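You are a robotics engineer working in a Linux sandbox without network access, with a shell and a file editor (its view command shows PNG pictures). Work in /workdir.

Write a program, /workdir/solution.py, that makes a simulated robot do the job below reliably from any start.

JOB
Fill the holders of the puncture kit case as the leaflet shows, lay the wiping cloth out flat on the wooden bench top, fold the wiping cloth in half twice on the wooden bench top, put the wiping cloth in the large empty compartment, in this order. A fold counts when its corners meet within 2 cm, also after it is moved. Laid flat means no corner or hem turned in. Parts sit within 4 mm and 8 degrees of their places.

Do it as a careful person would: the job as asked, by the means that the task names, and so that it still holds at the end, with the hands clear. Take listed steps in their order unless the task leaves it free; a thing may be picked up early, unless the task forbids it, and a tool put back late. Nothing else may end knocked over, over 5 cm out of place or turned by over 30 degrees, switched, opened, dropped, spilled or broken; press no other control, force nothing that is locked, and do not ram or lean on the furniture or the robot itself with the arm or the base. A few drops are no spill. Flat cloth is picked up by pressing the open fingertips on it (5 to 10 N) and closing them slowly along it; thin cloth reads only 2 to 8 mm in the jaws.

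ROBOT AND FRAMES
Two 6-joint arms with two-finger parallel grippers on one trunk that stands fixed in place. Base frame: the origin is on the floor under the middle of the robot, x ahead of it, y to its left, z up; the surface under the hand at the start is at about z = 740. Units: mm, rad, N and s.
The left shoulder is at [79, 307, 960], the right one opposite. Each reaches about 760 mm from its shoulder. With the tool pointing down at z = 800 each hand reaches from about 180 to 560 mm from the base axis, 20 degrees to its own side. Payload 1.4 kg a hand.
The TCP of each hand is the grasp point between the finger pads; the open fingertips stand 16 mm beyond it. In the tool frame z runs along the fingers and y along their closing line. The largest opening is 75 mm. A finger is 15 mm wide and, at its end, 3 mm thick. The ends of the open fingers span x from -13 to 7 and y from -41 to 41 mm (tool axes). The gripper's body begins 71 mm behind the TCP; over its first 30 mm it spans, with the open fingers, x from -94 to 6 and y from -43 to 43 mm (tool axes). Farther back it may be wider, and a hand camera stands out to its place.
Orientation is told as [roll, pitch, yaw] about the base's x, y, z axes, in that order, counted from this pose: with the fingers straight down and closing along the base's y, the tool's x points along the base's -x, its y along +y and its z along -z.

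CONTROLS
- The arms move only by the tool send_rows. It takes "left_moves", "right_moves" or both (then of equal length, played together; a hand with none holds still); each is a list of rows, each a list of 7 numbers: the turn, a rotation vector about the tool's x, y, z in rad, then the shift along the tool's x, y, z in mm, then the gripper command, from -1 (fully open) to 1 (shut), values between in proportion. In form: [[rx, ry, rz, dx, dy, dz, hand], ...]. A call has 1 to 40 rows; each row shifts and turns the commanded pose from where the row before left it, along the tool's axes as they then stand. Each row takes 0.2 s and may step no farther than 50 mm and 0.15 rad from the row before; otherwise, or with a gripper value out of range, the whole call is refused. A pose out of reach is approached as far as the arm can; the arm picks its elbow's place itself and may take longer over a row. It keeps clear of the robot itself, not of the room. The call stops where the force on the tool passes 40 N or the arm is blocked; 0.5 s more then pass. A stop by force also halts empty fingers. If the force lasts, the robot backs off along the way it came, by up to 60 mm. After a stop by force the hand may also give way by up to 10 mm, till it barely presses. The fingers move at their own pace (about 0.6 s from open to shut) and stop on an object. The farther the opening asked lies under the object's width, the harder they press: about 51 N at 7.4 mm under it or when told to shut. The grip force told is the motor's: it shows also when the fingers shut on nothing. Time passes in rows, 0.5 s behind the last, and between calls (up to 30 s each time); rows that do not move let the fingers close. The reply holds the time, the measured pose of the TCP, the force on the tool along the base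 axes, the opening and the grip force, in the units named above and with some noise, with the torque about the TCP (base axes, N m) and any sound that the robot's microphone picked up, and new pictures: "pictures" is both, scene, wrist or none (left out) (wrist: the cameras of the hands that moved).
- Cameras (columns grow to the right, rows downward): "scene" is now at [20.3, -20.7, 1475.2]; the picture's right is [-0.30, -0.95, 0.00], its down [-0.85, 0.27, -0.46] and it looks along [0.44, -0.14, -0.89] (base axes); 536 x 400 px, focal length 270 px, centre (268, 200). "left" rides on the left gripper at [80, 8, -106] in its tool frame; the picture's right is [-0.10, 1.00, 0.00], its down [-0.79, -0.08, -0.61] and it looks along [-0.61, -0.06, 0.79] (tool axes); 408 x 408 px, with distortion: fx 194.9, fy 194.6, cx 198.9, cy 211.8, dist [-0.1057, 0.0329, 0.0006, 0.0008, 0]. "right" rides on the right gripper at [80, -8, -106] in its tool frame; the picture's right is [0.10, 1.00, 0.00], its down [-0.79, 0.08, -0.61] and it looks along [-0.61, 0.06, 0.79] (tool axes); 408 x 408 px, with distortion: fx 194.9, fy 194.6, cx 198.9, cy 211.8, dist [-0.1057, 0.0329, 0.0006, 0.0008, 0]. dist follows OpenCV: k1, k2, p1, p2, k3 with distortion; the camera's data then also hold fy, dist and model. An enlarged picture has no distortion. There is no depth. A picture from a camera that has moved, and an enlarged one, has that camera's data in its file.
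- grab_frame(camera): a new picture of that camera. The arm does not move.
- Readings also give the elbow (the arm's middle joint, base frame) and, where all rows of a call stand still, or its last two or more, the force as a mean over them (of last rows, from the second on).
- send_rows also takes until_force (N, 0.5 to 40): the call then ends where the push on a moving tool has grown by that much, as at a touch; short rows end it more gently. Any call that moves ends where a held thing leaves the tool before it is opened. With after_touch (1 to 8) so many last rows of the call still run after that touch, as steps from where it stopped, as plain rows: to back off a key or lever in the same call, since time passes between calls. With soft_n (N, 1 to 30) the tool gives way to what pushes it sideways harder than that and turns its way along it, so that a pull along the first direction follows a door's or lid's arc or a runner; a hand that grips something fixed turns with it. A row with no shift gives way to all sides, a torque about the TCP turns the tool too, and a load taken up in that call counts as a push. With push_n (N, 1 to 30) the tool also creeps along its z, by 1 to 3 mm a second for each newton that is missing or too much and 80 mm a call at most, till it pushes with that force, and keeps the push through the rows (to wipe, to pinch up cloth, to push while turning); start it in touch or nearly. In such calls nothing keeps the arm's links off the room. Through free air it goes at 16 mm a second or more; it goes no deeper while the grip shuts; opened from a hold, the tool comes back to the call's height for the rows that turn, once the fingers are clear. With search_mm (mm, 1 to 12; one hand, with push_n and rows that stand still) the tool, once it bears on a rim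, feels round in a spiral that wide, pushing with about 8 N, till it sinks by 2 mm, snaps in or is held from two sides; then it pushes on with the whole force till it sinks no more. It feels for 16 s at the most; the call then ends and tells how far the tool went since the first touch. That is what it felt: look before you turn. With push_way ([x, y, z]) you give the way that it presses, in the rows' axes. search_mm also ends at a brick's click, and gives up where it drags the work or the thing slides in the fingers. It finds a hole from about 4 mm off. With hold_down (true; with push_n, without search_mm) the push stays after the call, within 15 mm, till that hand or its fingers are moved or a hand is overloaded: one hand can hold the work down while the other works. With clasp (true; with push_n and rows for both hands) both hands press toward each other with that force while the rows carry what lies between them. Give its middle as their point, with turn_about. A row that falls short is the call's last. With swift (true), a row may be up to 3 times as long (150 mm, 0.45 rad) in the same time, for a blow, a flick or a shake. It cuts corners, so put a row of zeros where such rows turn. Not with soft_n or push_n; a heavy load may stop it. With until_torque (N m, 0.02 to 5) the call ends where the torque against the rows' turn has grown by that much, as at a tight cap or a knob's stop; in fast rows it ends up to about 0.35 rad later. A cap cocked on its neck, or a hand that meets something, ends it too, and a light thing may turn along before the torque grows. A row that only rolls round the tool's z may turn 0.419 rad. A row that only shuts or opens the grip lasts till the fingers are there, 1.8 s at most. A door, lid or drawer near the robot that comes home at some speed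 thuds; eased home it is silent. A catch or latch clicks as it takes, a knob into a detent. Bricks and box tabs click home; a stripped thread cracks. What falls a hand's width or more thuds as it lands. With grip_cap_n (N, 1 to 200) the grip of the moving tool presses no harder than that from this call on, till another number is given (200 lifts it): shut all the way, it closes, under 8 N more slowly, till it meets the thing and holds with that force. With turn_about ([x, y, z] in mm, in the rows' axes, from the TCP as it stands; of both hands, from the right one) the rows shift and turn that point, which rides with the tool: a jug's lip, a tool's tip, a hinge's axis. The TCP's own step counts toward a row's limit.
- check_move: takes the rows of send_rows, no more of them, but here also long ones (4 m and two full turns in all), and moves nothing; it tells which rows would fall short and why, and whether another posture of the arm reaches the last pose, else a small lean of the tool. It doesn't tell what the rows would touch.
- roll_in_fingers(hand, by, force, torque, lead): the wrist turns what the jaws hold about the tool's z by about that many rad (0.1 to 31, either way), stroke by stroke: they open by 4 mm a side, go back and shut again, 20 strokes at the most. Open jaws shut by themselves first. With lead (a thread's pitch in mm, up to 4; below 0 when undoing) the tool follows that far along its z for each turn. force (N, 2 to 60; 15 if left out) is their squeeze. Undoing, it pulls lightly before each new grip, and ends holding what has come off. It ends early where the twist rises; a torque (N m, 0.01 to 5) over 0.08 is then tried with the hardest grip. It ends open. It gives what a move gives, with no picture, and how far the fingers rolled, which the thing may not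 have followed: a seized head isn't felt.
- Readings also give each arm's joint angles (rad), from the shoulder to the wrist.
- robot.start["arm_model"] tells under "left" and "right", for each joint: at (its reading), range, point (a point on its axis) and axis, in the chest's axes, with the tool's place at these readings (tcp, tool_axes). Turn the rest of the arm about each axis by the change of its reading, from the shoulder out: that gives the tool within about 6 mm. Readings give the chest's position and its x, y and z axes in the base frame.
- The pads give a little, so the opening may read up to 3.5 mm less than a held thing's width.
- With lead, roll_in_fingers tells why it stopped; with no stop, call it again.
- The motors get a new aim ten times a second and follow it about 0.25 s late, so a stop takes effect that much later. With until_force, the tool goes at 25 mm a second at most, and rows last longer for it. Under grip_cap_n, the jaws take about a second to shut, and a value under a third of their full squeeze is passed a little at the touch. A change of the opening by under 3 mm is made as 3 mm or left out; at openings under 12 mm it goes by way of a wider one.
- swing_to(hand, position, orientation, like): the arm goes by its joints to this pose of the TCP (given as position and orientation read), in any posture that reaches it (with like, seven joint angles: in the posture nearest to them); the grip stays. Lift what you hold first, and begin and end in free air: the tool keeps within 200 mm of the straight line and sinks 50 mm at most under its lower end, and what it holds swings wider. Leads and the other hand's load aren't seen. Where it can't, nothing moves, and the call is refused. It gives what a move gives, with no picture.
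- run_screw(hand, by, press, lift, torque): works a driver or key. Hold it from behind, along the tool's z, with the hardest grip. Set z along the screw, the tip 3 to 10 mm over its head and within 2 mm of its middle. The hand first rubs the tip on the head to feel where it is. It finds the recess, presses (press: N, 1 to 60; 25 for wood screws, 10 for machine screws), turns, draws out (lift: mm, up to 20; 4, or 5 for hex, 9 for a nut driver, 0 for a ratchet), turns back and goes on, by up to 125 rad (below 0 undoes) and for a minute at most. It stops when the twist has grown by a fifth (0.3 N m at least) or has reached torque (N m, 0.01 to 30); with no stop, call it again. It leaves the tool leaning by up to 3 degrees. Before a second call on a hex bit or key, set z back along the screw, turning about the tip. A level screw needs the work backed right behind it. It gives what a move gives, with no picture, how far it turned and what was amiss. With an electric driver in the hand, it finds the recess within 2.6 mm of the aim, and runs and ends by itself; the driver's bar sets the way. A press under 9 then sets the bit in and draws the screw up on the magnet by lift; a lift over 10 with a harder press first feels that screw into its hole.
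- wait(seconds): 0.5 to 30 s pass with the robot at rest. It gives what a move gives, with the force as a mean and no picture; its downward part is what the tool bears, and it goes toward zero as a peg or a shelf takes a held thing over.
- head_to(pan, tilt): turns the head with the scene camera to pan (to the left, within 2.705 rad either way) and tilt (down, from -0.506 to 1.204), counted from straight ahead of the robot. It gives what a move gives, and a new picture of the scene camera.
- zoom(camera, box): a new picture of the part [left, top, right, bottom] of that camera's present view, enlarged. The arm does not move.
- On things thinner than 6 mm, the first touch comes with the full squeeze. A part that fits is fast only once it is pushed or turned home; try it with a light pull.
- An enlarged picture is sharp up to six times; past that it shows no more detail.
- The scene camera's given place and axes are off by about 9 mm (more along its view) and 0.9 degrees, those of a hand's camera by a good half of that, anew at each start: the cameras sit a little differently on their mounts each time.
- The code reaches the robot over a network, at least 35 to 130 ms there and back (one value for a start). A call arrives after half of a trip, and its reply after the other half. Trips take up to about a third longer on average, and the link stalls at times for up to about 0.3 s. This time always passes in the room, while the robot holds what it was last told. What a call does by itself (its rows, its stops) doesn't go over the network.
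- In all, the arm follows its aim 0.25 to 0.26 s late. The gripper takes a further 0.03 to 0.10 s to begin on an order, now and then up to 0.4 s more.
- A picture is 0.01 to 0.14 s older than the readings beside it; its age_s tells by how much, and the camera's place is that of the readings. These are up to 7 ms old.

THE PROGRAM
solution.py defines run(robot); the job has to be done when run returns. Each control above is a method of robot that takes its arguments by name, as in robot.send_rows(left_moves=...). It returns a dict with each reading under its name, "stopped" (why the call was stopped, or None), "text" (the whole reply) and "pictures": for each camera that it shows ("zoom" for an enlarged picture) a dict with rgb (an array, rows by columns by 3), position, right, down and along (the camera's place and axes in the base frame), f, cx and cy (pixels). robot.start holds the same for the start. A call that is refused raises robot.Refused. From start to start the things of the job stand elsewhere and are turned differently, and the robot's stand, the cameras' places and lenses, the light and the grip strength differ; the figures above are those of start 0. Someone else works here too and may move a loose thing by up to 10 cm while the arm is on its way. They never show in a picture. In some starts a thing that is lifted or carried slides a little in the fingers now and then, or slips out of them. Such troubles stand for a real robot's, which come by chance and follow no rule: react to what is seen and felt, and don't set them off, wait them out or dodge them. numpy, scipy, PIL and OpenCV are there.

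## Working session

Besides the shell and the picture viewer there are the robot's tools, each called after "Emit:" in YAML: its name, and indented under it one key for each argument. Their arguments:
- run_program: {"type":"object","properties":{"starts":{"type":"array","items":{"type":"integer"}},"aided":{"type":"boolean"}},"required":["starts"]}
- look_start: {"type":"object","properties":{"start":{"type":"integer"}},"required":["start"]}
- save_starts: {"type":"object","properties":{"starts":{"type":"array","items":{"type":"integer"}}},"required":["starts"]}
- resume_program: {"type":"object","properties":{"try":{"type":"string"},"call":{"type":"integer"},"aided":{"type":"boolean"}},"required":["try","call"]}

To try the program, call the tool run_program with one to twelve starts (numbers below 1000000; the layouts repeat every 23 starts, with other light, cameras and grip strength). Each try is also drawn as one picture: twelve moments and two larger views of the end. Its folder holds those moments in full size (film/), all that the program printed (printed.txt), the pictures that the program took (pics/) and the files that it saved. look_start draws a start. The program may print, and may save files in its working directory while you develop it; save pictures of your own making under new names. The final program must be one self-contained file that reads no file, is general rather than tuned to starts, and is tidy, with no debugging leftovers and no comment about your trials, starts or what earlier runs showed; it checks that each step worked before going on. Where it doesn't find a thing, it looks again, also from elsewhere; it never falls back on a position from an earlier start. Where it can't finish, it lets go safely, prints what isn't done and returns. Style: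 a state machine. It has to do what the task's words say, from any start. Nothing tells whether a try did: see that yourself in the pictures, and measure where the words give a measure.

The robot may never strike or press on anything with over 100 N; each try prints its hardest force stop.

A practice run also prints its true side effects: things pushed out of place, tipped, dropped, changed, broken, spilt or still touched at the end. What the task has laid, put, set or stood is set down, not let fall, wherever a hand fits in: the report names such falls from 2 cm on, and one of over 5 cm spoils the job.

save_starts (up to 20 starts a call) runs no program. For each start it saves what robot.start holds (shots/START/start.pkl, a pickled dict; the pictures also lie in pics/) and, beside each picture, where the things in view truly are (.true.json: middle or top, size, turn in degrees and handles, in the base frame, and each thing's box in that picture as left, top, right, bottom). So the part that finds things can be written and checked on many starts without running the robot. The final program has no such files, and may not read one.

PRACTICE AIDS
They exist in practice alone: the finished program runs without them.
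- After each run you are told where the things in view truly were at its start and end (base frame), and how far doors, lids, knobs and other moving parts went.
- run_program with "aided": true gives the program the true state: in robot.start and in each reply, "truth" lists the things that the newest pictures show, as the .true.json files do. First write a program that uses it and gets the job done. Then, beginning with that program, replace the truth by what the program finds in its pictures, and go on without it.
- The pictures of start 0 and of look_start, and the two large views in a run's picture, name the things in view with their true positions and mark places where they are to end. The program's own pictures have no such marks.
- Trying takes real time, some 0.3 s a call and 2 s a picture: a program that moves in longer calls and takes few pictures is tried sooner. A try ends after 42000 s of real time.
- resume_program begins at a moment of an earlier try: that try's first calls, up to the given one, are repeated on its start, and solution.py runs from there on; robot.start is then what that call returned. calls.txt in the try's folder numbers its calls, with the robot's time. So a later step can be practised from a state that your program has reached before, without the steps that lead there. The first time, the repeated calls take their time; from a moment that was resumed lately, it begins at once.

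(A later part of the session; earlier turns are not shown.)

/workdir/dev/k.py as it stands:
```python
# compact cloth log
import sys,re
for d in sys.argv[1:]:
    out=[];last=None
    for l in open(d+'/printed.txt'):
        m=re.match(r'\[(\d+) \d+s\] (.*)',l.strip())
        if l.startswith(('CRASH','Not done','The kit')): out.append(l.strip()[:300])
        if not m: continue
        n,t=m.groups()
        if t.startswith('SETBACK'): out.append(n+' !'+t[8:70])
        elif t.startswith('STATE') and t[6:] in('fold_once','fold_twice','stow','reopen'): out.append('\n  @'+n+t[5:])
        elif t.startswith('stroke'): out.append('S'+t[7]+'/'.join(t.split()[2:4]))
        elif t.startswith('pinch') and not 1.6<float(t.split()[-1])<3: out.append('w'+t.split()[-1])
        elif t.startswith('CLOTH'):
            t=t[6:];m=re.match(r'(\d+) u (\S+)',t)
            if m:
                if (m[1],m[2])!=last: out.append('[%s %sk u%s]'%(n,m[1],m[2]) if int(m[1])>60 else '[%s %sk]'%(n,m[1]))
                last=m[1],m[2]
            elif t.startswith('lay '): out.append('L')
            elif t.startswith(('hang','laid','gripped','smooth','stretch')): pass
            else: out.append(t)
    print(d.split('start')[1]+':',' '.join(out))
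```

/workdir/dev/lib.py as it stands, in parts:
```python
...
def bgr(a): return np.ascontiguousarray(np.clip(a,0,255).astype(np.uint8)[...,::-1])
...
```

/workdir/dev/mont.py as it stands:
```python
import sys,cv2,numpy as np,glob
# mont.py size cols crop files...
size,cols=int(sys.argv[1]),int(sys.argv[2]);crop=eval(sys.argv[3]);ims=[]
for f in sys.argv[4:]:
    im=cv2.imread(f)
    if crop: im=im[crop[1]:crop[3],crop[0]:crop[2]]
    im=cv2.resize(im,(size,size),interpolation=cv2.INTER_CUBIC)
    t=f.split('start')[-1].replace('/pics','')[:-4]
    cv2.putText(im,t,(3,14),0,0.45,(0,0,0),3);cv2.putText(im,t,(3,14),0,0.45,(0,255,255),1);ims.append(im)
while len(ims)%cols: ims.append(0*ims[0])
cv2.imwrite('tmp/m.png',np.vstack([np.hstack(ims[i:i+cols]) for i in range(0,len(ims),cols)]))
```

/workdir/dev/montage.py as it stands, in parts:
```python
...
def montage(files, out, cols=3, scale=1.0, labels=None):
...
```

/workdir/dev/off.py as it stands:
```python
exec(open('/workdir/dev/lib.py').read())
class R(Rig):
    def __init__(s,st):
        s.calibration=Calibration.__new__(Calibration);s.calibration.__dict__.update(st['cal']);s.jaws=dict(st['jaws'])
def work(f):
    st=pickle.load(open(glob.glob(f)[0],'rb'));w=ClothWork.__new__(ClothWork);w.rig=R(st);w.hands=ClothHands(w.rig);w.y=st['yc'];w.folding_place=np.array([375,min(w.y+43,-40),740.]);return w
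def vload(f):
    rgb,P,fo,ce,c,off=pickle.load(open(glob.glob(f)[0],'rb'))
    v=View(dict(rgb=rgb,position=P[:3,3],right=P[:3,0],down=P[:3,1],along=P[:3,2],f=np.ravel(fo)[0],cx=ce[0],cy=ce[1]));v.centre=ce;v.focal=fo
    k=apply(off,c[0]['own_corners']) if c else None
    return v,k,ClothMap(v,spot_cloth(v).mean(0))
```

View /workdir/tmp/m.png

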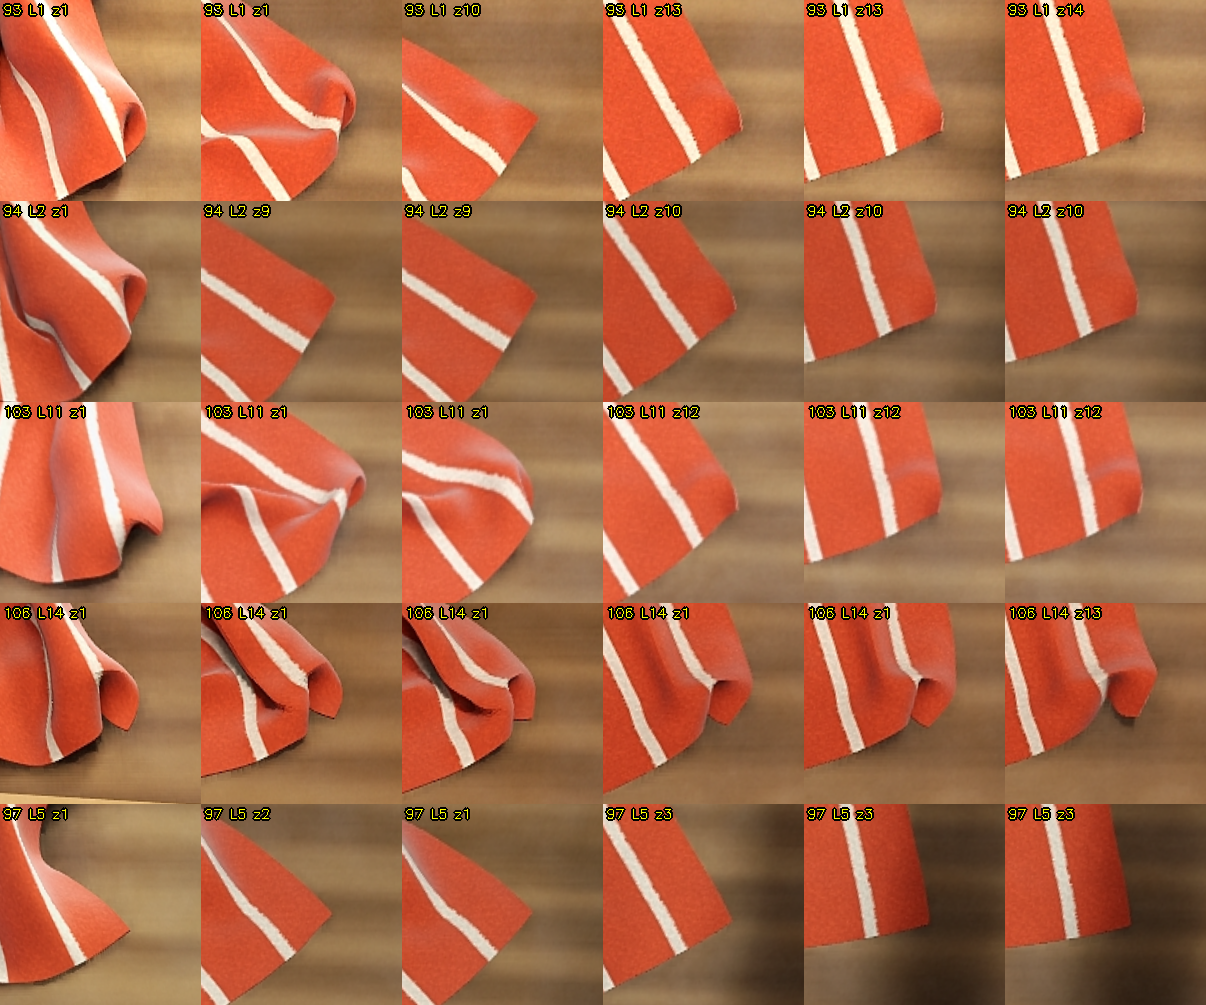

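```bash
cd /workdir && rm tmp/m.png; python3 dev/k.py runs/097_start{70,71,80,83} | grep -v "^ *@.*stow" | cut -c1-260; cat > tmp/c3.py <<'E'
exec(open('/workdir/dev/off.py').read())
ims=[];L=[];c=int(sys.argv[1])
for d in sys.argv[2:]:
    s=int(d.split('start')[1])
    n=int(sorted(glob.glob(d+'/*_jfold_once.pkl'))[0].split('/')[-1][:4])
    fs=[f for f in sorted(glob.glob(d+'/*_v.pkl')) if int(f.split('/')[-1][:4])>=n]
    for f in (fs[0],fs[1],fs[3],fs[5]):
        v,k,m=vload(f)
        ims.append(cv2.resize(bgr(v.rgb),None,fx=390/v.rgb.shape[1],fy=390/v.rgb.shape[1],interpolation=cv2.INTER_AREA));L.append('%d L%d z%d'%(s,s%23,k[c,2]-740))
montage(ims,'/workdir/tmp/m.png',4,1,L)
E
python3 tmp/c3.py 2 runs/100_start{93,103,106}
```

```text
70: [65 25k] Sl7/9 [79 42k] Sr9/9 [94 45k] Sr6/6 [108 62k u6.2] Sb2/2 [130 73k u1.3] Sb2/2 [151 74k u1.3] Sl2/2 [165 74k u1.5] Sr2/2 [179 74k u1.2] 
  @179 fold_once [210 37k] pairs -1 -6 -4|-1 -2 -4 sides 135 275 141 272 
  @210 fold_twice pairs -1 -6 -4|-1 -2 -4 held 8 17 down gap 16 2 2 3|-7 0 13|2 -2 17|3 -1 1 [228 19k] gap 16 2 3 3|-6 0 13|2 -2 17|3 0 1 sides 143 132 141 133 
71: [57 21k] Sl8/9 [71 50k] Sr9/9 [85 52k] Sr6/6 [99 56k] Sb2/2 [119 67k u4.1] Sb2/2 [144 73k u1.4] Sr2/2 [159 75k u1.1] 
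  @159 fold_once [191 37k] pairs -1 -3 -3|-2 -1 -2 sides 131 276 143 268 
  @191 fold_twice [194 37k] pairs -1 -3 -3|-2 -1 -2 held -2 15 down gap 17 3 4 4|-8 -1 13|4 -5 17|1 3 2 [209 19k] gap 17 3 4 4|-8 -2 13|5 -6 16|1 3 2 sides 143 134 148 133 
80: [57 23k] Sl8/9 [71 46k] Sr9/9 [87 47k] Sr6/6 [103 58k] Sb2/2 [126 70k u2.8] Sb2/2 [147 75k u1.1] 
  @147 fold_once [150 75k u1.2] [179 37k] pairs -2 -3 -1|-2 0 -3 sides 133 276 142 271 
  @179 reopen [188 38k] Sr6/6 L w3.4 w4.8 [233 33k] Sr6/6 [250 37k] L [280 41k] L [309 61k u4.2] Sr6/6 Sr2/2 [340 65k u3.6] Sb2/2 [360 66k u3.5] Sr2/2 Sr2/2 L [417 73k u1.0] 
  @417 fold_once [451 37k] pairs -1 -5 3|1 -5 1 sides 122 282 145 278 
83: [57 21k] Sl5/9 [71 41k] Sr9/9 [85 43k] Sr6/6 [103 55k] Sb2/2 [123 69k u2.3] Sb2/2 [143 71k u2.0] Sb2/2 [164 72k u1.8] Sr2/2 [178 72k u1.6] Sl2/2 [192 73k u1.9] Sr2/2 [205 74k u2.6] L L L [234 71k u1.5] Sr2/2 [248 74k u1.1] 
  @248 fold_once [281 38k] pairs -1 -9 -1|-2 -3 -3 sides 136 275 143 274 
  @281 reopen [290 39k] Sr6/6 L w3.8 w3.5 [335 33k] L w3.5 w5.0 [365 33k] L w3.5 w5.8 [394 34k] L w3.0 w4.2 L w3.5 w3.0 [455 34k] Sr6/6 [469 35k] L w3.5 [498 34k] L w8.0 w3.5 [526 29k] L w3.5 w3.0 [555 28k] Sr6/6 [569 31k] L w3.5 w3.0 [599 31k] L w3.0 [631 32k
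  @806 fold_once [809 73k u1.1] [837 35k] pairs 1 -10 8|4 -18 -2 sides 126 289 127 268 
  @837 reopen [846 35k] Sr6/6 [860 36k] L [889 33k] L w7.5 [918 31k] L w8.2 [946 31k] Sr6/6 [960 32k] L w3.0 [992 30k] Sr6/6 CRASH IndexError('tuple index out of range') [('run', 2943), ('run', 2684), ('trace_end', 2897), ('trace_cloth', 2843), ('unevenness', 
```

View /workdir/tmp/m.png

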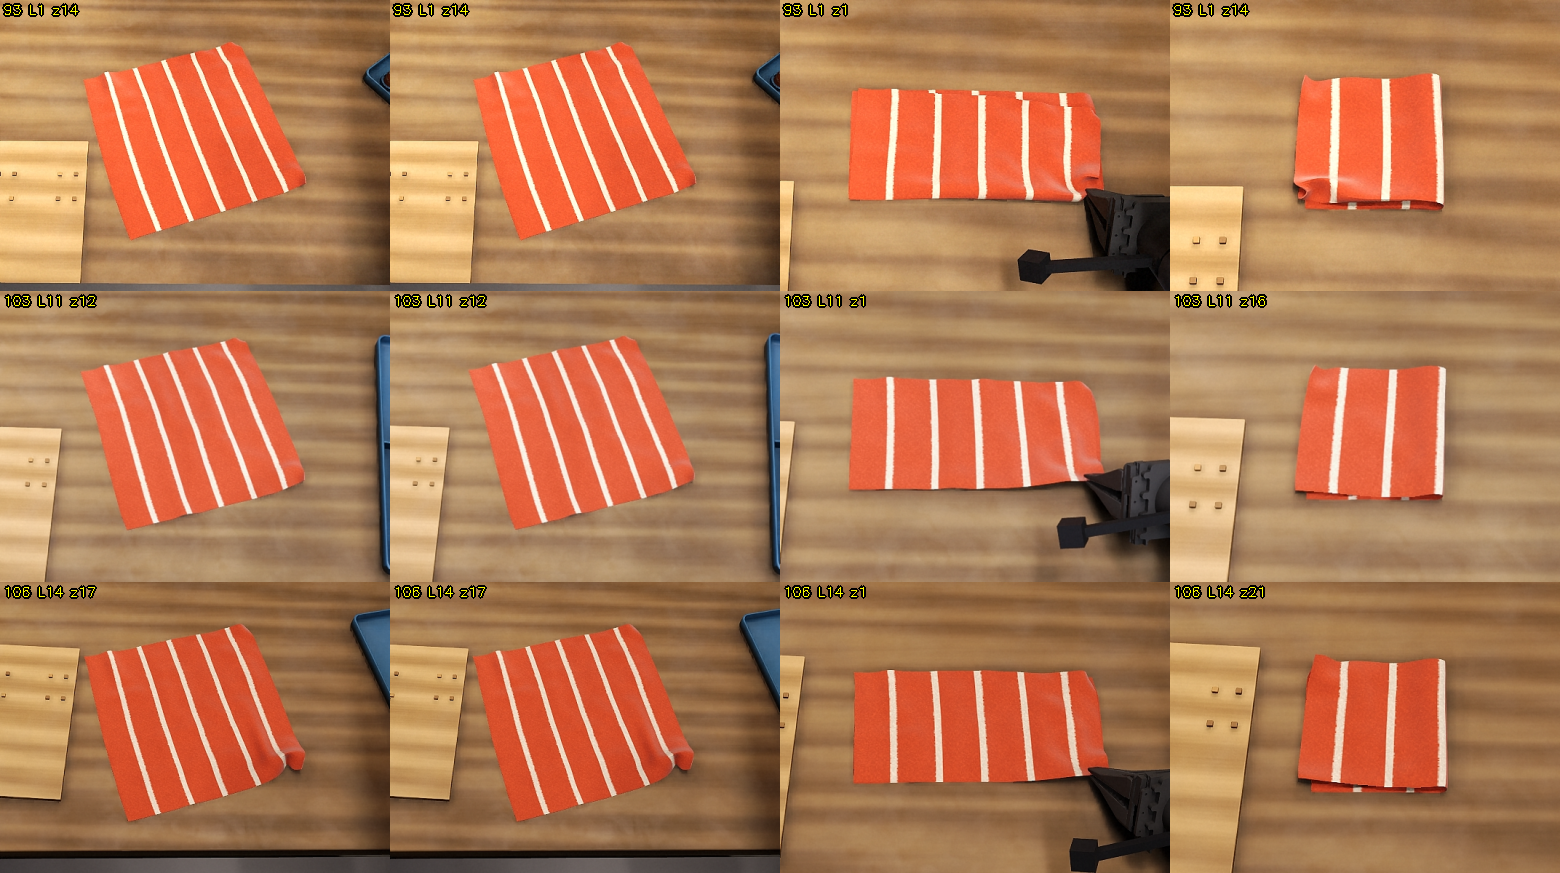

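```bash
cd /workdir && awk '/STATE make_room/{p=1} p' runs/100_start93/printed.txt | grep -v "^ *$" | cut -c1-170 | awk '/STATE spread/{n++} n==0 || /STATE fold_once/{q=1} /STATE spread/{q=0} q||/shift_in/' | head -90
```

```text
[519 792s] STATE make_room
  ~[520 807s] lag right [-0.1  -0.51 -0.32  3.52 -0.64 -4.01] [0.1 0.6 1.5] [] None
[521 807s] sight right 0.62 2.29 [-0.04 -0.02  0.24 -0.95 -1.11 -0.66]
  ~[522 809s] lag right [-0.07 -0.29 -0.06  0.18 -0.76 -3.58] [-3.3 -1.5  1.2] [] None
  ~[523 810s] lag right [-0.45 -0.1  -0.05  0.08  0.39 -2.22] [0.4 1.7 2.7] ['grip_cap_n'] None
  ~[524 816s] lag right [ -5.38  -6.48  -5.96 -34.19  29.58  -4.92] [-1.5  7.9  1.5] [] None
[524 816s] slid 4.4 [-1.5  7.9  1.5]
  ~[525 817s] lag right [-0.51  0.43  0.18  2.73  0.99  3.16] [-4.4  1.8 -0.2] [] None
  ~[526 820s] lag right [-0.27  0.17 -0.56  1.56  1.89  2.53] [-0.4  0.4 -0.5] [] None
[527 820s] sight right 0.41 1.32 [ 0.02 -0.16  0.04 -0.67  0.26 -0.75]
  ~[528 824s] lag right [ 0.19 -0.27  0.2  -2.66 -1.19 -3.44] [3.2 0.  0.2] [] None
[529 824s] sight right 0.66 1.34 [-0.05 -0.23  0.08  0.01 -0.28 -0.26]
  ~[530 826s] lag right [-0.13 -0.25  0.27  0.68  1.43 -0.33] [-0.4  1.6  0.5] [] None
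  ~[531 827s] lag right [0.25 0.1  0.16 0.27 0.85 0.13] [ 0.  -0.4  0.9] ['grip_cap_n'] None
  ~[532 828s] lag right [ -0.71  -4.16  -5.98 -29.18   9.25  -1.  ] [3.2 3.9 2.4] [] None
[532 828s] slid 3.1 [3.2 3.9 2.4]
  ~[533 829s] lag right [-0.17  0.39  0.14  2.12  1.1   2.  ] [-3.5  0.1  1. ] [] None
  ~[534 832s] lag right [-0.03 -0.23 -0.21  0.33 -0.84  0.13] [-1.   0.6 -0.6] [] None
[535 832s] sight right 0.42 0.43 [ 0.01 -0.14  0.   -0.03  0.02 -0.66]
  ~[536 836s] lag right [ 0.08  0.06  0.2   0.92 -0.69 -3.59] [ 0.1  0.4 -0.7] [] None
[537 836s] sight right 0.51 1.54 [ 0.02 -0.1   0.23 -0.08 -0.01 -0.42]
  ~[538 838s] lag right [ 0.04 -0.    0.39  0.57 -2.49 -8.27] [-0.1  0.5  8.1] [] None
  ~[539 838s] lag right [ 0.4   0.47  0.18 -0.12 -1.89 -7.98] [-0.5  0.8 10.6] [] None
  ~[540 840s] lag right [0.28 0.39 0.13 1.4  1.89 1.3 ] [ 1.6  0.  10. ] ['grip_cap_n'] None
  ~[541 841s] lag right [  1.3   -4.36  -4.89 -28.22  -1.78  -6.9 ] [ 4.4  6.  15.7] [] None
[541 841s] slid 2.9 [ 4.4  6.  15.7]
  ~[542 842s] lag right [-0.91 -0.01  0.11  4.83  5.03  8.36] [-0.8 -0.2  5.7] [] None
  ~[543 845s] lag right [-0.68  0.05 -1.    3.   -0.4  19.85] [-1.6  2.1 -0.8] [] None
  ~[544 846s] lag right [-0.17  0.3   0.07  0.42 -1.25 -0.1 ] [-1.9  1.1 -0.7] [] None
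[545 846s] sight right 0.4 0.35 [ 0.   -0.14  0.01 -0.19  0.   -0.28]
  ~[546 850s] lag right [-0.18  0.13  0.75  0.1  -2.38 -2.1 ] [ 0.  -0.1  0.2] [] None
[547 850s] sight right 0.52 1.14 [ 0.01 -0.15  0.17  0.14 -0.01 -0.49]
  ~[548 852s] lag right [-0.32  0.05  0.38  0.75 -1.01 -2.37] [-0.2  1.1  0.5] [] None
  ~[549 853s] lag right [-0.42  0.09  0.4   1.27  0.12 -0.78] [-4.9  0.8  4. ] ['grip_cap_n'] None
  ~[550 854s] lag right [  1.28  -2.82  -4.85 -20.87  -2.63  -2.44] [6.  2.6 2. ] [] None
[550 854s] slid 2.9 [6.  2.6 2. ]
  ~[551 855s] lag right [-0.23  0.1   0.35  0.92  0.75  0.78] [-2.8  0.9  0.6] [] None
  ~[552 858s] lag right [ 0.01 -0.13 -0.36 -0.94  2.57 -0.62] [ 1.   0.  -0.3] [] None
[553 858s] sight right 0.41 0.16 [ 0.04 -0.1   0.01 -0.09  0.04 -0.24]
[553 858s] SETBACK the case did not slide into place
[553 858s] STATE make_room
  ~[554 862s] lag right [-0.03  0.11  0.46 -0.13 -0.7  -2.95] [ 0.1 -0.5  0.5] [] None
[555 862s] sight right 0.61 1.75 [-0.06 -0.2   0.12 -0.12 -0.5   0.02]
  ~[556 864s] lag right [-0.06  0.    0.48  0.35 -1.26 -1.04] [ 2.1 -0.6  0.8] [] None
  ~[557 865s] lag right [-0.2  -0.1   0.13  0.23  0.61  0.7 ] [ 0.6 -0.1  3.4] ['grip_cap_n'] None
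  ~[558 866s] lag right [  0.38  -3.74  -1.76 -22.25  -1.71  -1.04] [1.3 4.4 0.5] [] None
[558 866s] slid 3.1 [1.3 4.4 0.5]
  ~[559 867s] lag right [ 0.23  0.34 -0.04  2.29 -1.84  0.65] [ 2.3 -0.5 -0.3] [] None
  ~[560 870s] lag right [-0.17 -0.22 -0.63 -1.25  1.    0.25] [-0.9  1.2  0.2] [] None
[561 870s] sight right 0.41 0.33 [ 0.03 -0.14 -0.    0.08 -0.09 -0.6 ]
  ~[562 874s] lag right [-0.16  0.17  0.34  0.08 -1.41 -0.65] [ 0.  -0.5  0.1] [] None
[563 874s] sight right 0.5 1.69 [ 0.04 -0.08  0.26 -0.24  0.06 -0.14]
  ~[564 876s] lag right [-0.31  0.21  0.36  0.3  -0.65  0.25] [ 0.9 -0.1  0.8] [] None
  ~[565 877s] lag right [-0.34  0.05  0.15 -0.04  0.49  0.63] [-1.5  1.   2.4] ['grip_cap_n'] None
  ~[566 878s] lag right [  0.98  -1.73  -1.88 -14.57  -3.76  -0.15] [7.8 3.  0.6] [] None
[566 878s] slid 2.9 [7.8 3.  0.6]
  ~[567 880s] lag right [-0.7   0.15  0.41  3.44  3.24  1.7 ] [-1.4 -1.2  0.6] [] None
  ~[568 883s] lag right [ 0.09 -0.35 -0.42  0.17  1.01  1.26] [ 2.1 -0.6  0.2] [] None
[569 883s] sight right 0.41 0.08 [ 0.03 -0.04  0.   -0.08 -0.05 -0.29]
[576 892s] shift_in [-1.76 -4.67 -0.27  0.18] 2.06
[592 915s] shift_in [-4.74 -0.91  0.22  0.55] 0.48
[608 937s] shift_in [-0.2  -1.92  0.07 -0.89] 0.32
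[625 960s] shift_in [-4.15  1.93  0.08  0.21] 0.78
[626 960s] shift_in [-0.29  0.4  -0.22 -0.01] 1.36
[647 986s] shift_in [-0.57  0.7  -0.01 -0.74] 0.53
[658 997s] STATE fold_once
[661 998s] CLOTH 75 u 1.2 0.99 top 14 512 91 2|579 -162 1|323 -237 14|246 14 1
  ~[662 1002s] lag left [-0.61 -0.71 -0.31 -4.39  4.27 -8.52] [-3.   3.7  0.8] [] None
  ~[663 1003s] lag left [ 0.18  0.08 -0.01  1.49  0.64  1.85] [-1.3  1.   0.1] [] None
  ~[664 1006s] lag right [-0.38 -0.46 -0.32 -3.81  0.21 -4.33] [-3.2 -1.2  0.7] [] None
  ~[665 1007s] lag left [0.14 0.2  0.44 2.39 0.23 1.05] [ 0.  -0.2  0.7] [] None
  ~[665 1007s] lag right [-0.16  0.03  0.04 -4.45 -1.   -2.87] [ 0.8 -0.9  1.2] [] None
[666 1007s] shift_in [-1.38  2.04  0.04 -1.  ] 0.44
[667 1007s] shift_in [ 6.18  4.19  0.42 -0.6 ] 0.61
  ~[668 1008s] lag left [ 0.23  0.19  0.33 -0.03 -0.2   0.5 ] [-0.5  0.2  1.4] [] None
  ~[668 1008s] lag right [ 0.38  0.07  0.04 -1.1  -2.41 -0.06] [-4.6 -1.   1.4] [] None
  ~[668 1008s] ease [ 0.15  0.16 -1.52] 0.39
  ~[668 1008s] ease [ 1.76  1.92 -2.27] 2.61
  ~[669 1009s] lag right [ 0.43  0.11 -0.1   0.52 -0.68 -0.42] [-1.3 -0.7  0.4] [] None
  ~[669 1009s] ease [-0.54 -1.68 -0.27] 1.77
  ~[670 1010s] lag right [ 0.3   0.06 -0.11  1.36  0.3   1.72] [0.8 0.3 1. ] [] None
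  ~[670 1010s] ease [-0.44 -1.08  2.23] 1.17
  ~[671 1012s] lag left [ -2.04  -2.98   0.68 -15.48   7.72 -14.75] [ 2.3 -0.1 10.9] [] None
  ~[671 1012s] lag right [ -4.17   0.86   0.49   2.06  17.02 -20.16] [ 1.8 -0.6  6.6] [] None
  ~[674 1016s] lag left [ -1.68  -2.81   0.47 -14.49   6.68 -14.75] [ 1.  -0.4  9.5] ['grip_cap_n'] None
  ~[674 1016s] lag right [ -3.38   1.12   0.22   3.41  11.72 -19.8 ] [-0.6 -0.7  7.3] ['grip_cap_n'] None
  ~[675 1017s] lag left [ 0.23 -0.04  0.32  1.33 -2.18  5.79] [ 3.6 -4.5 -1.2] [] None
  ~[675 1017s] lag right [ 0.26  0.47  0.    2.58 -1.77  6.09] [ 1.8  0.1 -1.2] [] None
[675 1017s] pinch left -1.27 0.16 2.1
[675 1017s] pinch right -1.27 0.0 1.8
```

```bash
cd /workdir && cat src/80_job.py; sed -n '/^def _tc/,/^def trace_fit/p' dev/debug.py
```

```text
# ----------------------------------------------------------------------------- the job

HEAD_POSES = ((0.0, 1.1), (-0.4, 1.0), (0.4, 1.0))


class Bench:
    """Finds the case with the scene camera and calibrates the arms on it."""

    def __init__(self, rig):
        self.rig, self.calibration = rig, rig.calibration

    def find_case(self):
        """Search the bench for the case and measure its pose anew."""
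        for pan, tilt in HEAD_POSES:
            rough = spot_case(self.rig.turn_head(pan, tilt))
            if rough is None:
                continue
            view = self.rig.zoom_on(apply(rough, CASE_SHELL), 25)
            fits = [fit_case(view, T, T, ANY_SLANT, (20, 12, 8, 6)) for T in (rough, rough @ pose(rot(EZ * np.pi), 0))]
            T, info, share = fit_case_widely(view, max(fits, key=itemgetter(2))[0], 0.01, ANY_SLANT)
            trace("find_case", [f[2] for f in fits], share)
            if share > 0.3:
                self.calibration.move_case(T)
                if self.calibration.see_case("scene", view, T, info):
                    return
        raise Setback("the case was not found")

    def check_case(self):
        """Make sure that the case is where it was, or find it."""
        if self.sight_case("scene", self.rig.zoom_on(apply(self.calibration.case(), CASE_SHELL), 25), 0.005) is None:
            self.find_case()

    def view_holders(self):
        return self.rig.zoom_on(apply(self.calibration.case(), [-95, 0, 0]), 120)

    def sight_case(self, camera, view, turn=0.02, least=0.26, slant=SLANT):
        """Fit the case in a view and learn from it; gives its pose there, or None.

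        A fit has to find the least share of the walls, or half of that if it confirms what is known.
        """
        known = self.calibration.case()
        T, info, share = fit_case_widely(view, known, turn, slant)
        confirms = np.linalg.norm(apply(T, CASE_RIM) - apply(known, CASE_RIM), axis=1).max() < 5
        ok = share * (1 + confirms) > least and self.calibration.see_case(camera, view, T, info)
        trace("sight", camera, share, self.calibration.surprise, step_between(self.calibration.case(), T) * [57, 57, 57, 1, 1, 1])
        return T if ok else None

    def calibrate(self, hand):
        """Look at the case from poses spread over the hand's work space."""
        rig, views, learnt = self.rig, [], 0
        rig.jaws[hand] = 75.0
        for target in self._viewpoints(hand):
            rig.travel(hand, target, 850.0, 240.0, rest=1)
            views.append(rig.look(hand))
            learnt += self.sight_case(hand, views[-1], 0.08, 0.5, ANY_SLANT) is not None
        tips = find_fingertips(views, self.calibration.mounts[hand], rig.width(hand))
        trace("mount before", self.calibration.state[Calibration.ARM[hand]][12:18])
        if learnt < 4 or tips is None or not self.calibration.see_fingertips(hand, views[0], tips, rig.width(hand)):
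            raise Setback(f"the {hand} arm could not be calibrated")
        trace("mount after", self.calibration.state[Calibration.ARM[hand]], self.calibration.surprise)

    def _viewpoints(self, hand, x=SLOT_X):
        holders = apply(self.calibration.case(), [x, 0, 0])
        toward = bearing(hand, holders)
        wishes = [(0.0, 0.0, 930, 30), (0.9, 0.0, 880, 60), (1.5, 0.3, 860, 20), (0.3, 0.45, 870, 150),
                  (0.0, -0.2, 850, -40), (-0.7, 0.1, 870, 110), (-1.4, 0.25, 870, 40)]
        for roll, tilt, z, back in wishes:
            for retreat in np.arange(0, 1.01, 0.05):
                yaw = toward + roll * (1 - 0.8 * retreat)
                point = holders - rot(EZ * yaw) @ EX * back - rot(EZ * toward) @ EX * 300 * retreat
                T = tool_pose([max(point[0], 270), point[1], z], yaw, tilt + 0.5 * retreat, toward)
                if self.rig.margin(hand, T) > 0.08:
                    yield T
                    break

    def slide_case(self, goal):
        """Push the case over the bench by a side wall, until it is about at a pose."""
        rig, hand = self.rig, "right"
        for _ in range(4):
            case = self.calibration.case()
            way = goal[:3, 3] - case[:3, 3]
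            if np.linalg.norm(way) < 20 and abs(step_between(case, goal)[2]) < 0.2:
                return
            grip = self._wall_grip(hand, case, goal)
            rig.jaws[hand] = 18.0
            rig.travel(hand, shifted(grip, EZ * 45), 850.0, rest=1)
            seen = self.sight_case(hand, rig.look(hand))
            if seen is None:
                self.refind_case(hand)
                continue
            grip = seen @ inverse(case) @ grip
            rig.go({hand: [grip]}, 70)
            rig.set_jaws(hand, 0.0, grip_cap_n=200)
            start = rig.at(hand)
            rig.move({hand: [shifted(goal @ inverse(case) @ grip, unit(way) * 8)]}, 80, loaded=True)
            trace("slid", rig.width(hand), rig.force(hand))
            self.calibration.move_case(rig.at(hand) @ inverse(start) @ case)
            rig.work_jaws(18.0, {hand: rig.at(hand)})
            self.refind_case(hand)
        raise Setback("the case did not slide into place")

    def _wall_grip(self, hand, case, goal):
        """A grip beside the holders, as upright as may be and in line with the case's middle and its way."""
        yaw, way = heading(case[:3, 0] * np.sign(case[0, 0])), unit(step_between(case, goal)[3:])
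        options = [(tilt + abs(np.cross([x + 10, y, 0], way)[2]) / 150, tilt, [x, y, 23])
                   for tilt, x, y in product(np.arange(0.0, 0.72, 0.06), (-22, -44, SLOT_X), (-98, 98))]
        for _, tilt, place in sorted(options):
            grip = tool_pose(apply(case, place), yaw, tilt)
            if min(self.rig.margin(hand, T, 15) for T in (shifted(grip, EZ * 45), goal @ inverse(case) @ grip)) > 0.12:
                return grip
        raise Setback("the case is out of reach")

    def view_from_above(self, hand, x):
        """A hand's view of the case, from over a place on its long axis."""
        self.rig.travel(hand, next(self._viewpoints(hand, x)), 850.0, rest=1)
        return self.rig.look(hand)

    def refind_case(self, hand):
        """Measure the case's pose from above with a hand, or else search for it."""
        if self.sight_case(hand, self.view_from_above(hand, 0), 0.06) is None:
            self.rig.park(*HANDS)
            self.check_case()
def _tc():
    c=thing('wiping cloth')
    return apply(_DBG.get('off',np.eye(4)),c[0]['own_corners']) if c else None
def true_near(p):
    k=_tc()
    return '' if k is None else (k-p)[np.linalg.norm(k-p,axis=1).argmin()].astype(int)
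def trace_cloth(m):
    k=_tc();c=thing('wiping cloth')
    trace('CLOTH',m.area//1000,'u',round(m.unevenness,1),'' if k is None else '%.2f top %d '%(c[0]['lies_open'],c[0]['top_z']-740)+('|'.join('%d %d %d'%tuple(p) for p in k-[0,0,740]) if m.area>66000 else ''))
    if V.get('fold') and k is not None and m.area<60000: trace('CLOTH',gaps(k))
    snap('top',m.rgb[::-1,::-1][110:-110,110:-110])
    v=m.view;dump('v',(v.rgb.astype(np.uint8),v.pose,v.focal,v.centre,c,_DBG.get('off')))
def trace_map(m,p):
    im=m.rgb.copy();q=(p-m.grid[0,0]).astype(int);cv2.circle(im,(int(q[1]),int(q[0])),3,(0,255,0),1);snap('map',im[::-1,::-1])
def trace_hand(rig,h,T=None):
    if V.get('mid') and rig.jaws[h]>35 and T is not None:
        v=rig.look(h);k=_tc();t=apply(rig.at(h),TIPS);dump('press',(v.rgb.astype(np.uint8),v.pose,v.focal,v.centre,k,t));trace('CLOTH',h[0]+'(%d %d %d)'%tuple(np.round(t-apply(T,TIPS))))
    if V.get('pics'): snap('hand',rig.zoom(h,[120,140,280,300]).rgb)
def trace_hang(rig):
    if _tc() is None: return
    rig.robot.grab_frame(camera='right')
    if V.get('pics'):
        for h in HANDS:
            if rig.jaws[h]==0: snap('hand',rig.zoom(h,[100,40,300,240]).rgb)
    if V.get('hangpic') and not V.get('fold'):
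        k=_tc();snap('hang',rig.zoom_on(k[np.argsort(k[:,2])[:2]]+[0,0,30],60).rgb)
    if V.get('fold'): trace('CLOTH hang',gaps(_tc()))
    trace('HELD',[(h,rig.width(h),true_near(apply(rig.at(h),TIPS)).tolist()) for h in HANDS if rig.jaws[h]==0])
def trace_fit(tag,v,kind,T):
```

```bash
cd /workdir; ls runs/100_start93/*.jpg | awk -F/ '$3>="0660" && $3<"0712"' | tr '\n' ' '; python3 dev/mont.py 300 5 None $(ls runs/100_start93/*.jpg | awk -F/ '$3>="0662" && $3<"0712"'); cat src/70_rig.py
```

```text
runs/100_start93/0661_top.jpg runs/100_start93/0672_hand.jpg runs/100_start93/0673_hand.jpg runs/100_start93/0679_hand.jpg runs/100_start93/0680_hand.jpg runs/100_start93/0685_hand.jpg runs/100_start93/0690_top.jpg runs/100_start93/0693_top.jpg runs/100_start93/0696_hand.jpg runs/100_start93/0703_hand.jpg runs/100_start93/0708_top.jpg runs/100_start93/0711_top.jpg 
# ----------------------------------------------------------------------------- the robot

GIVE = 2.0  # mm that a hand yields to a newton


class Setback(Exception):
    """A step did not come out as it should."""


def other(hand):
    return "right" if hand == "left" else "left"


class Rig:
    """The robot's controls in terms of true poses."""

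    def __init__(self, robot):
        self.robot = robot
        self.last = robot.start
        self.aim = {hand: self.reading(hand) for hand in HANDS}
        self.astray = dict.fromkeys(HANDS, False)
        self.jaws = {hand: min(self.width(hand), 75.0) for hand in HANDS}
        self.whole = {camera: View(self._frame(camera)) for camera in ("scene", *HANDS)}
        self.calibration = Calibration({hand: inverse(self.reading(hand)) @ self.whole[hand].told for hand in HANDS})

    # Readings

    def reading(self, hand):
        turn = Rotation.from_euler("xyz", self.last[hand + "_orientation"]).as_matrix()
        return pose(turn @ DOWN, self.last[hand + "_position"])

    def at(self, hand):
        return self.calibration.tool(hand, self.reading(hand))

    def aimed(self, hand):
        return self.calibration.tool(hand, self.aim[hand])

    def width(self, hand):
        return self.last[hand + "_grip_width"]

    def force(self, hand):
        return np.array(self.last[hand + "_wrist_force"])

    def margin(self, hand, T, room=0.0):
        """The joints' margin at a pose, and so many mm farther from the shoulder."""
        reading = self.calibration.reading_for(hand, T)
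        beyond = shifted(reading, rot(EZ * bearing(hand, T[:3, 3])) @ EX * room)
        return min(reach_margin(hand, reading), reach_margin(hand, beyond))

    # Pictures

    def _frame(self, camera):
        return self.robot.grab_frame(camera=camera)["pictures"][camera]

    def _view(self, camera, picture):
        view = View(picture)
        view.pose = self.calibration.camera(camera, view.told)
        if camera == "scene":
            view.hide([DECK] + [solid for hand in HANDS for solid in self._arm_solids(hand)])
        else:
            tool = view.pose @ inverse(self.calibration.mount(camera))
            view.hide([apply(tool, s) for s in finger_solids(self.width(camera)) + [PALM]],
                      int(1 + 1.5 * view.scale_at(tool[:3, 3])))
        return view

    def _arm_solids(self, hand):
        frames = link_frames(hand, joints(hand, self.reading(hand)))
        ball = 55 * np.r_[circle(1, 0, 8), circle(0.7, 0.7, 8), circle(0.7, -0.7, 8)]
        tool = self.at(hand)
        spine = [f[:3, 3] for f in frames[1:5]] + [apply(tool, [-44, 0, -110])]
        camera = apply(tool, self.calibration.mount(hand)[:3, 3])
        return ([np.r_[ball + a, ball + b] for a, b in zip(spine, spine[1:])]
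                + [apply(tool, s) for s in finger_solids(self.width(hand)) + [PALM]]
                + [np.r_[ball * 0.35 + camera, ball * 0.35 + spine[-1]]])

    def look(self, camera):
        self.whole[camera] = self._view(camera, self._frame(camera))
        return self.whole[camera]

    def turn_head(self, pan, tilt):
        self.robot.head_to(pan=float(pan), tilt=float(tilt))
        return self.look("scene")

    def zoom(self, camera, box):
        picture = self.robot.zoom(camera=camera, box=[int(round(b)) for b in box])["pictures"]["zoom"]
        return self._view(camera, picture)

    def zoom_on(self, points, margin, camera="scene"):
        """An enlarged picture of some points and so many mm around them."""
        view = copy(self.whole[camera])
        told = view.told if camera == "scene" else self.reading(camera) @ self.calibration.mounts[camera]
        view.pose = self.calibration.camera(camera, told)
        ring = circle(margin, 0, 8) @ view.pose[:3, :3].T
        pixels = view.project(np.reshape(points, (-1, 1, 3)) + ring).reshape(-1, 2)
        low = np.clip(pixels.min(0), 0, view.size - 30)
        return self.zoom(camera, np.r_[low, np.clip(pixels.max(0), low + 30, view.size)])

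    # Moves

    def _rows(self, hand, start, end, count):
        turn = rotvec(start[:3, :3].T @ end[:3, :3]) / count
        shift = start[:3, :3].T @ (end[:3, 3] - start[:3, 3]) / count
        return [[*turn, *(rot(-turn * k) @ shift), 1 - self.jaws[hand] / 37.5] for k in range(count)]

    def send(self, rows, loaded=False, **options):
        """Play rows for one or both hands; gives why they were stopped, or None.

        The commanded poses are kept track of, and set right by the readings unless a load
        holds the hands off them.
        """
        for first in range(0, max(map(len, rows.values())), 40):
            batch = {hand: [[float(x) for x in row] for row in own[first:first + 40]]
                     for hand, own in rows.items()}
            self.last = self.robot.send_rows(**{h + "_moves": r for h, r in batch.items()}, **options)
            stopped = self.last["stopped"] or next(
                (f"{key}: {why}" for key, why in self.last.items() if "out of reach" in key), None)
            for hand, own in batch.items():
                for row in own:
                    self.aim[hand] = stepped(self.aim[hand], row[:6])
                lag = step_between(self.aim[hand], self.reading(hand))
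                trace("lag", hand, lag * [57, 57, 57, 1, 1, 1], self.force(hand), list(options), stopped, level=2)
                self.astray[hand] = np.linalg.norm(lag[3:]) > 7 or np.linalg.norm(lag[:3]) > 0.04
                if stopped or "push_n" in options:
                    self.aim[hand] = self.reading(hand)
                    if not stopped:
                        way = np.array(options["push_way"]) * GIVE * options["push_n"]
                        self.aim[hand] = stepped(self.aim[hand], np.r_[0, 0, 0, way])
                elif not loaded:
                    self.aim[hand] = stepped(self.aim[hand], lag * (1.0 if self.astray[hand] else 0.25))
            if stopped:
                break
        return stopped

    def move(self, paths, speed=150.0, rest=0, **options):
        """Take hands through equally long lists of poses, at so many mm a second."""
        aims = {hand: [self.aim[hand]] + [self.calibration.reading_for(hand, T) for T in path]
                for hand, path in paths.items()}
        rows = {hand: [] for hand in paths}
        for k in range(len(next(iter(paths.values())))):
            steps = np.array([step_between(a[k], a[k + 1]) for a in aims.values()])
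            count = int(np.ceil(max(np.linalg.norm(steps[:, 3:], axis=1).max() / (0.2 * speed),
                                    np.linalg.norm(steps[:, :3], axis=1).max() / 0.145, 1)))
            for hand, a in aims.items():
                rows[hand] += self._rows(hand, a[k], a[k + 1], count)
        for hand in rows:
            rows[hand] += self.still(hand, rest)
        return self.send(rows, **options)

    def passed(self, paths):
        """How many poses of their paths the hands have left behind."""
        misses = sum(np.linalg.norm([step_between(T, self.at(hand)) * [100, 100, 100, 1, 1, 1] for T in path], axis=1)
                     for hand, path in paths.items())
        return int(misses.argmin()) + 1

    def go(self, paths, speed=150.0, rest=0, loaded=False):
        """As move, for a way that has to be free. Where a joint comes to its end on the way, the hands go on from there."""
        stopped = self.move(paths, speed, rest, loaded=loaded)
        for _ in range(4):
            if stopped and "out of reach" in stopped:
                paths = {hand: path[min(self.passed(paths), len(path) - 1):] for hand, path in paths.items()}
                stopped = self.move(paths, speed, rest, loaded=loaded)
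        if not stopped and not loaded and any(self.astray[hand] for hand in paths):
            stopped = self.move({hand: path[-1:] for hand, path in paths.items()}, speed, rest)
        if stopped:
            raise Setback(f"a move was stopped: {stopped}")

    def ease(self, hand, target, tolerance, step=50.0):
        """Work the soft arm onto a nearby pose, correcting its aim by the readings.

        It sinks by a step at most at a time, and only while it is about over the pose.
        """
        for _ in range(16):
            over = self.above(hand, target, max(self.at(hand)[2, 3] - target[2, 3], 0))
            goal = self.calibration.reading_for(hand, shifted(target, EX * (over - target)[0, 3]))
            now = self.reading(hand)
            turn, way = step_between(now, goal)[:3], goal[:3, 3] - now[:3, 3]
            aside = np.linalg.norm(np.r_[way[:2], turn * [25, 25, 50]])
            trace("ease", way, aside, level=2)
            if aside < tolerance and abs(way[2]) < 0.8 + tolerance:
                return
            way[2] = max(way[2], -step * min(tolerance / aside, 1) ** 2)
            count = int(np.linalg.norm(np.r_[way / 10, turn / 0.1])) + 1
            aim = shifted(stepped(self.aim[hand], np.r_[turn, 0, 0, 0]), way)
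            stopped = self.send({hand: self._rows(hand, self.aim[hand], aim, count) + self.still(hand, 1)}, loaded=True)
            if stopped or np.linalg.norm(self.aim[hand][:3, 3] - self.reading(hand)[:3, 3]) > 10:
                return

    def still(self, hand, count):
        return [[0.0] * 6 + [1 - self.jaws[hand] / 37.5]] * count

    def set_jaws(self, hand, opening, rows=1, **options):
        """Bring the fingers to an opening, evenly over so many rows."""
        widths = np.linspace(min(self.width(hand), 75.0), opening, rows + 1)[1:]
        self.jaws[hand] = opening
        return self.send({hand: [[0.0] * 6 + [min(1 - w / 37.5, 1.0)] for w in widths]}, **options)

    def work_jaws(self, opening, targets, **options):
        """Open or shut the fingers slowly while the hands go to poses."""
        for _ in range(4):
            starts = {hand: min(self.width(hand), 75.0) for hand in targets}
            count = max(3, *(int(abs(opening - start) / 4.5) for start in starts.values()))
            rows = {}
            for hand, target in targets.items():
                self.jaws[hand] = opening
                steps = self._rows(hand, self.aim[hand], self.calibration.reading_for(hand, target), count)
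                widths = np.linspace(starts[hand], opening, count + 1)[1:]
                rows[hand] = [step[:6] + [1 - width / 37.5] for step, width in zip(steps, widths)]
            if not self.send(rows, loaded=True, **options):
                break

    def route(self, hand, target, height, start=None):
        """Poses that lead up to a height, across it by the joints, and down to a target."""
        start = self.at(hand) if start is None else start
        ends = [self.raised(hand, T, height) for T in (start, target)]
        first, last = (joints(hand, self.leaned(hand, self.off_deck(hand, T), 0.05)) for T in ends)
        path = [start, self.off_deck(hand, start, self.width(hand), 10.0), ends[0]]
        for q in np.linspace(first, last, int(np.abs(last - first).max() / 0.5) + 2):
            T = link_frames(hand, q)[-1]
            T[2, 3] = max(T[2, 3], min(ends[0][2, 3], ends[1][2, 3]))
            path.append(self.leaned(hand, self.off_deck(hand, T), 0.03))
        path += [ends[1], target]
        return [T for before, T in zip(path, path[1:-1])
                if min(np.abs(T - before).max(), np.abs(T - target).max()) > 3] + [target]

    def off_deck(self, hand, T, opening=75.0, room=15.0):
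        """T moved ahead until the hand keeps that far from the deck."""
        reading = self.calibration.reading_for(hand, T)
        ahead = next(x for x in range(0, 900, 3) if deck_margin(shifted(reading, EX * x), opening) >= room)
        return shifted(T, EX * ahead)

    def above(self, hand, T, rise):
        """The pose so many mm over T, or a little ahead of that where the deck is in the way."""
        return self.off_deck(hand, shifted(T, EZ * rise), max(self.jaws[hand], self.width(hand)), min(5 + rise / 2, 12))

    def leaned(self, hand, T, margin=0.12):
        """T leaning outward as far as the arm's joints need for that margin."""
        across = rot(EZ * bearing(hand, T[:3, 3])) @ EY
        for lean in np.arange(0, 0.65, 0.1):
            leaning = pose(rot(-across * lean) @ T[:3, :3], T[:3, 3])
            if joint_margin(hand, self.calibration.reading_for(hand, leaning)) > margin:
                return leaning
        return T

    def raised(self, hand, T, height):
        """T lifted to a height, as the arm can take it there."""
        if T[2, 3] >= height:
            return T
        margin = min(0.12, joint_margin(hand, self.calibration.reading_for(hand, T)))
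        leaning = self.leaned(hand, self.above(hand, T, height - T[2, 3]), margin)
        return self.above(hand, pose(leaning[:3, :3], T[:3, 3]), height - T[2, 3])

    def travel(self, hand, target, height=870.0, speed=200.0, rest=0):
        self.go({hand: self.route(hand, target, height)}, speed, rest)

    def park(self, *hands):
        for hand in hands:
            if np.linalg.norm(self.at(hand)[:3, 3] - PARKED[hand][:3, 3]) > 50:
                self.travel(hand, PARKED[hand], 900.0, 240.0)
```

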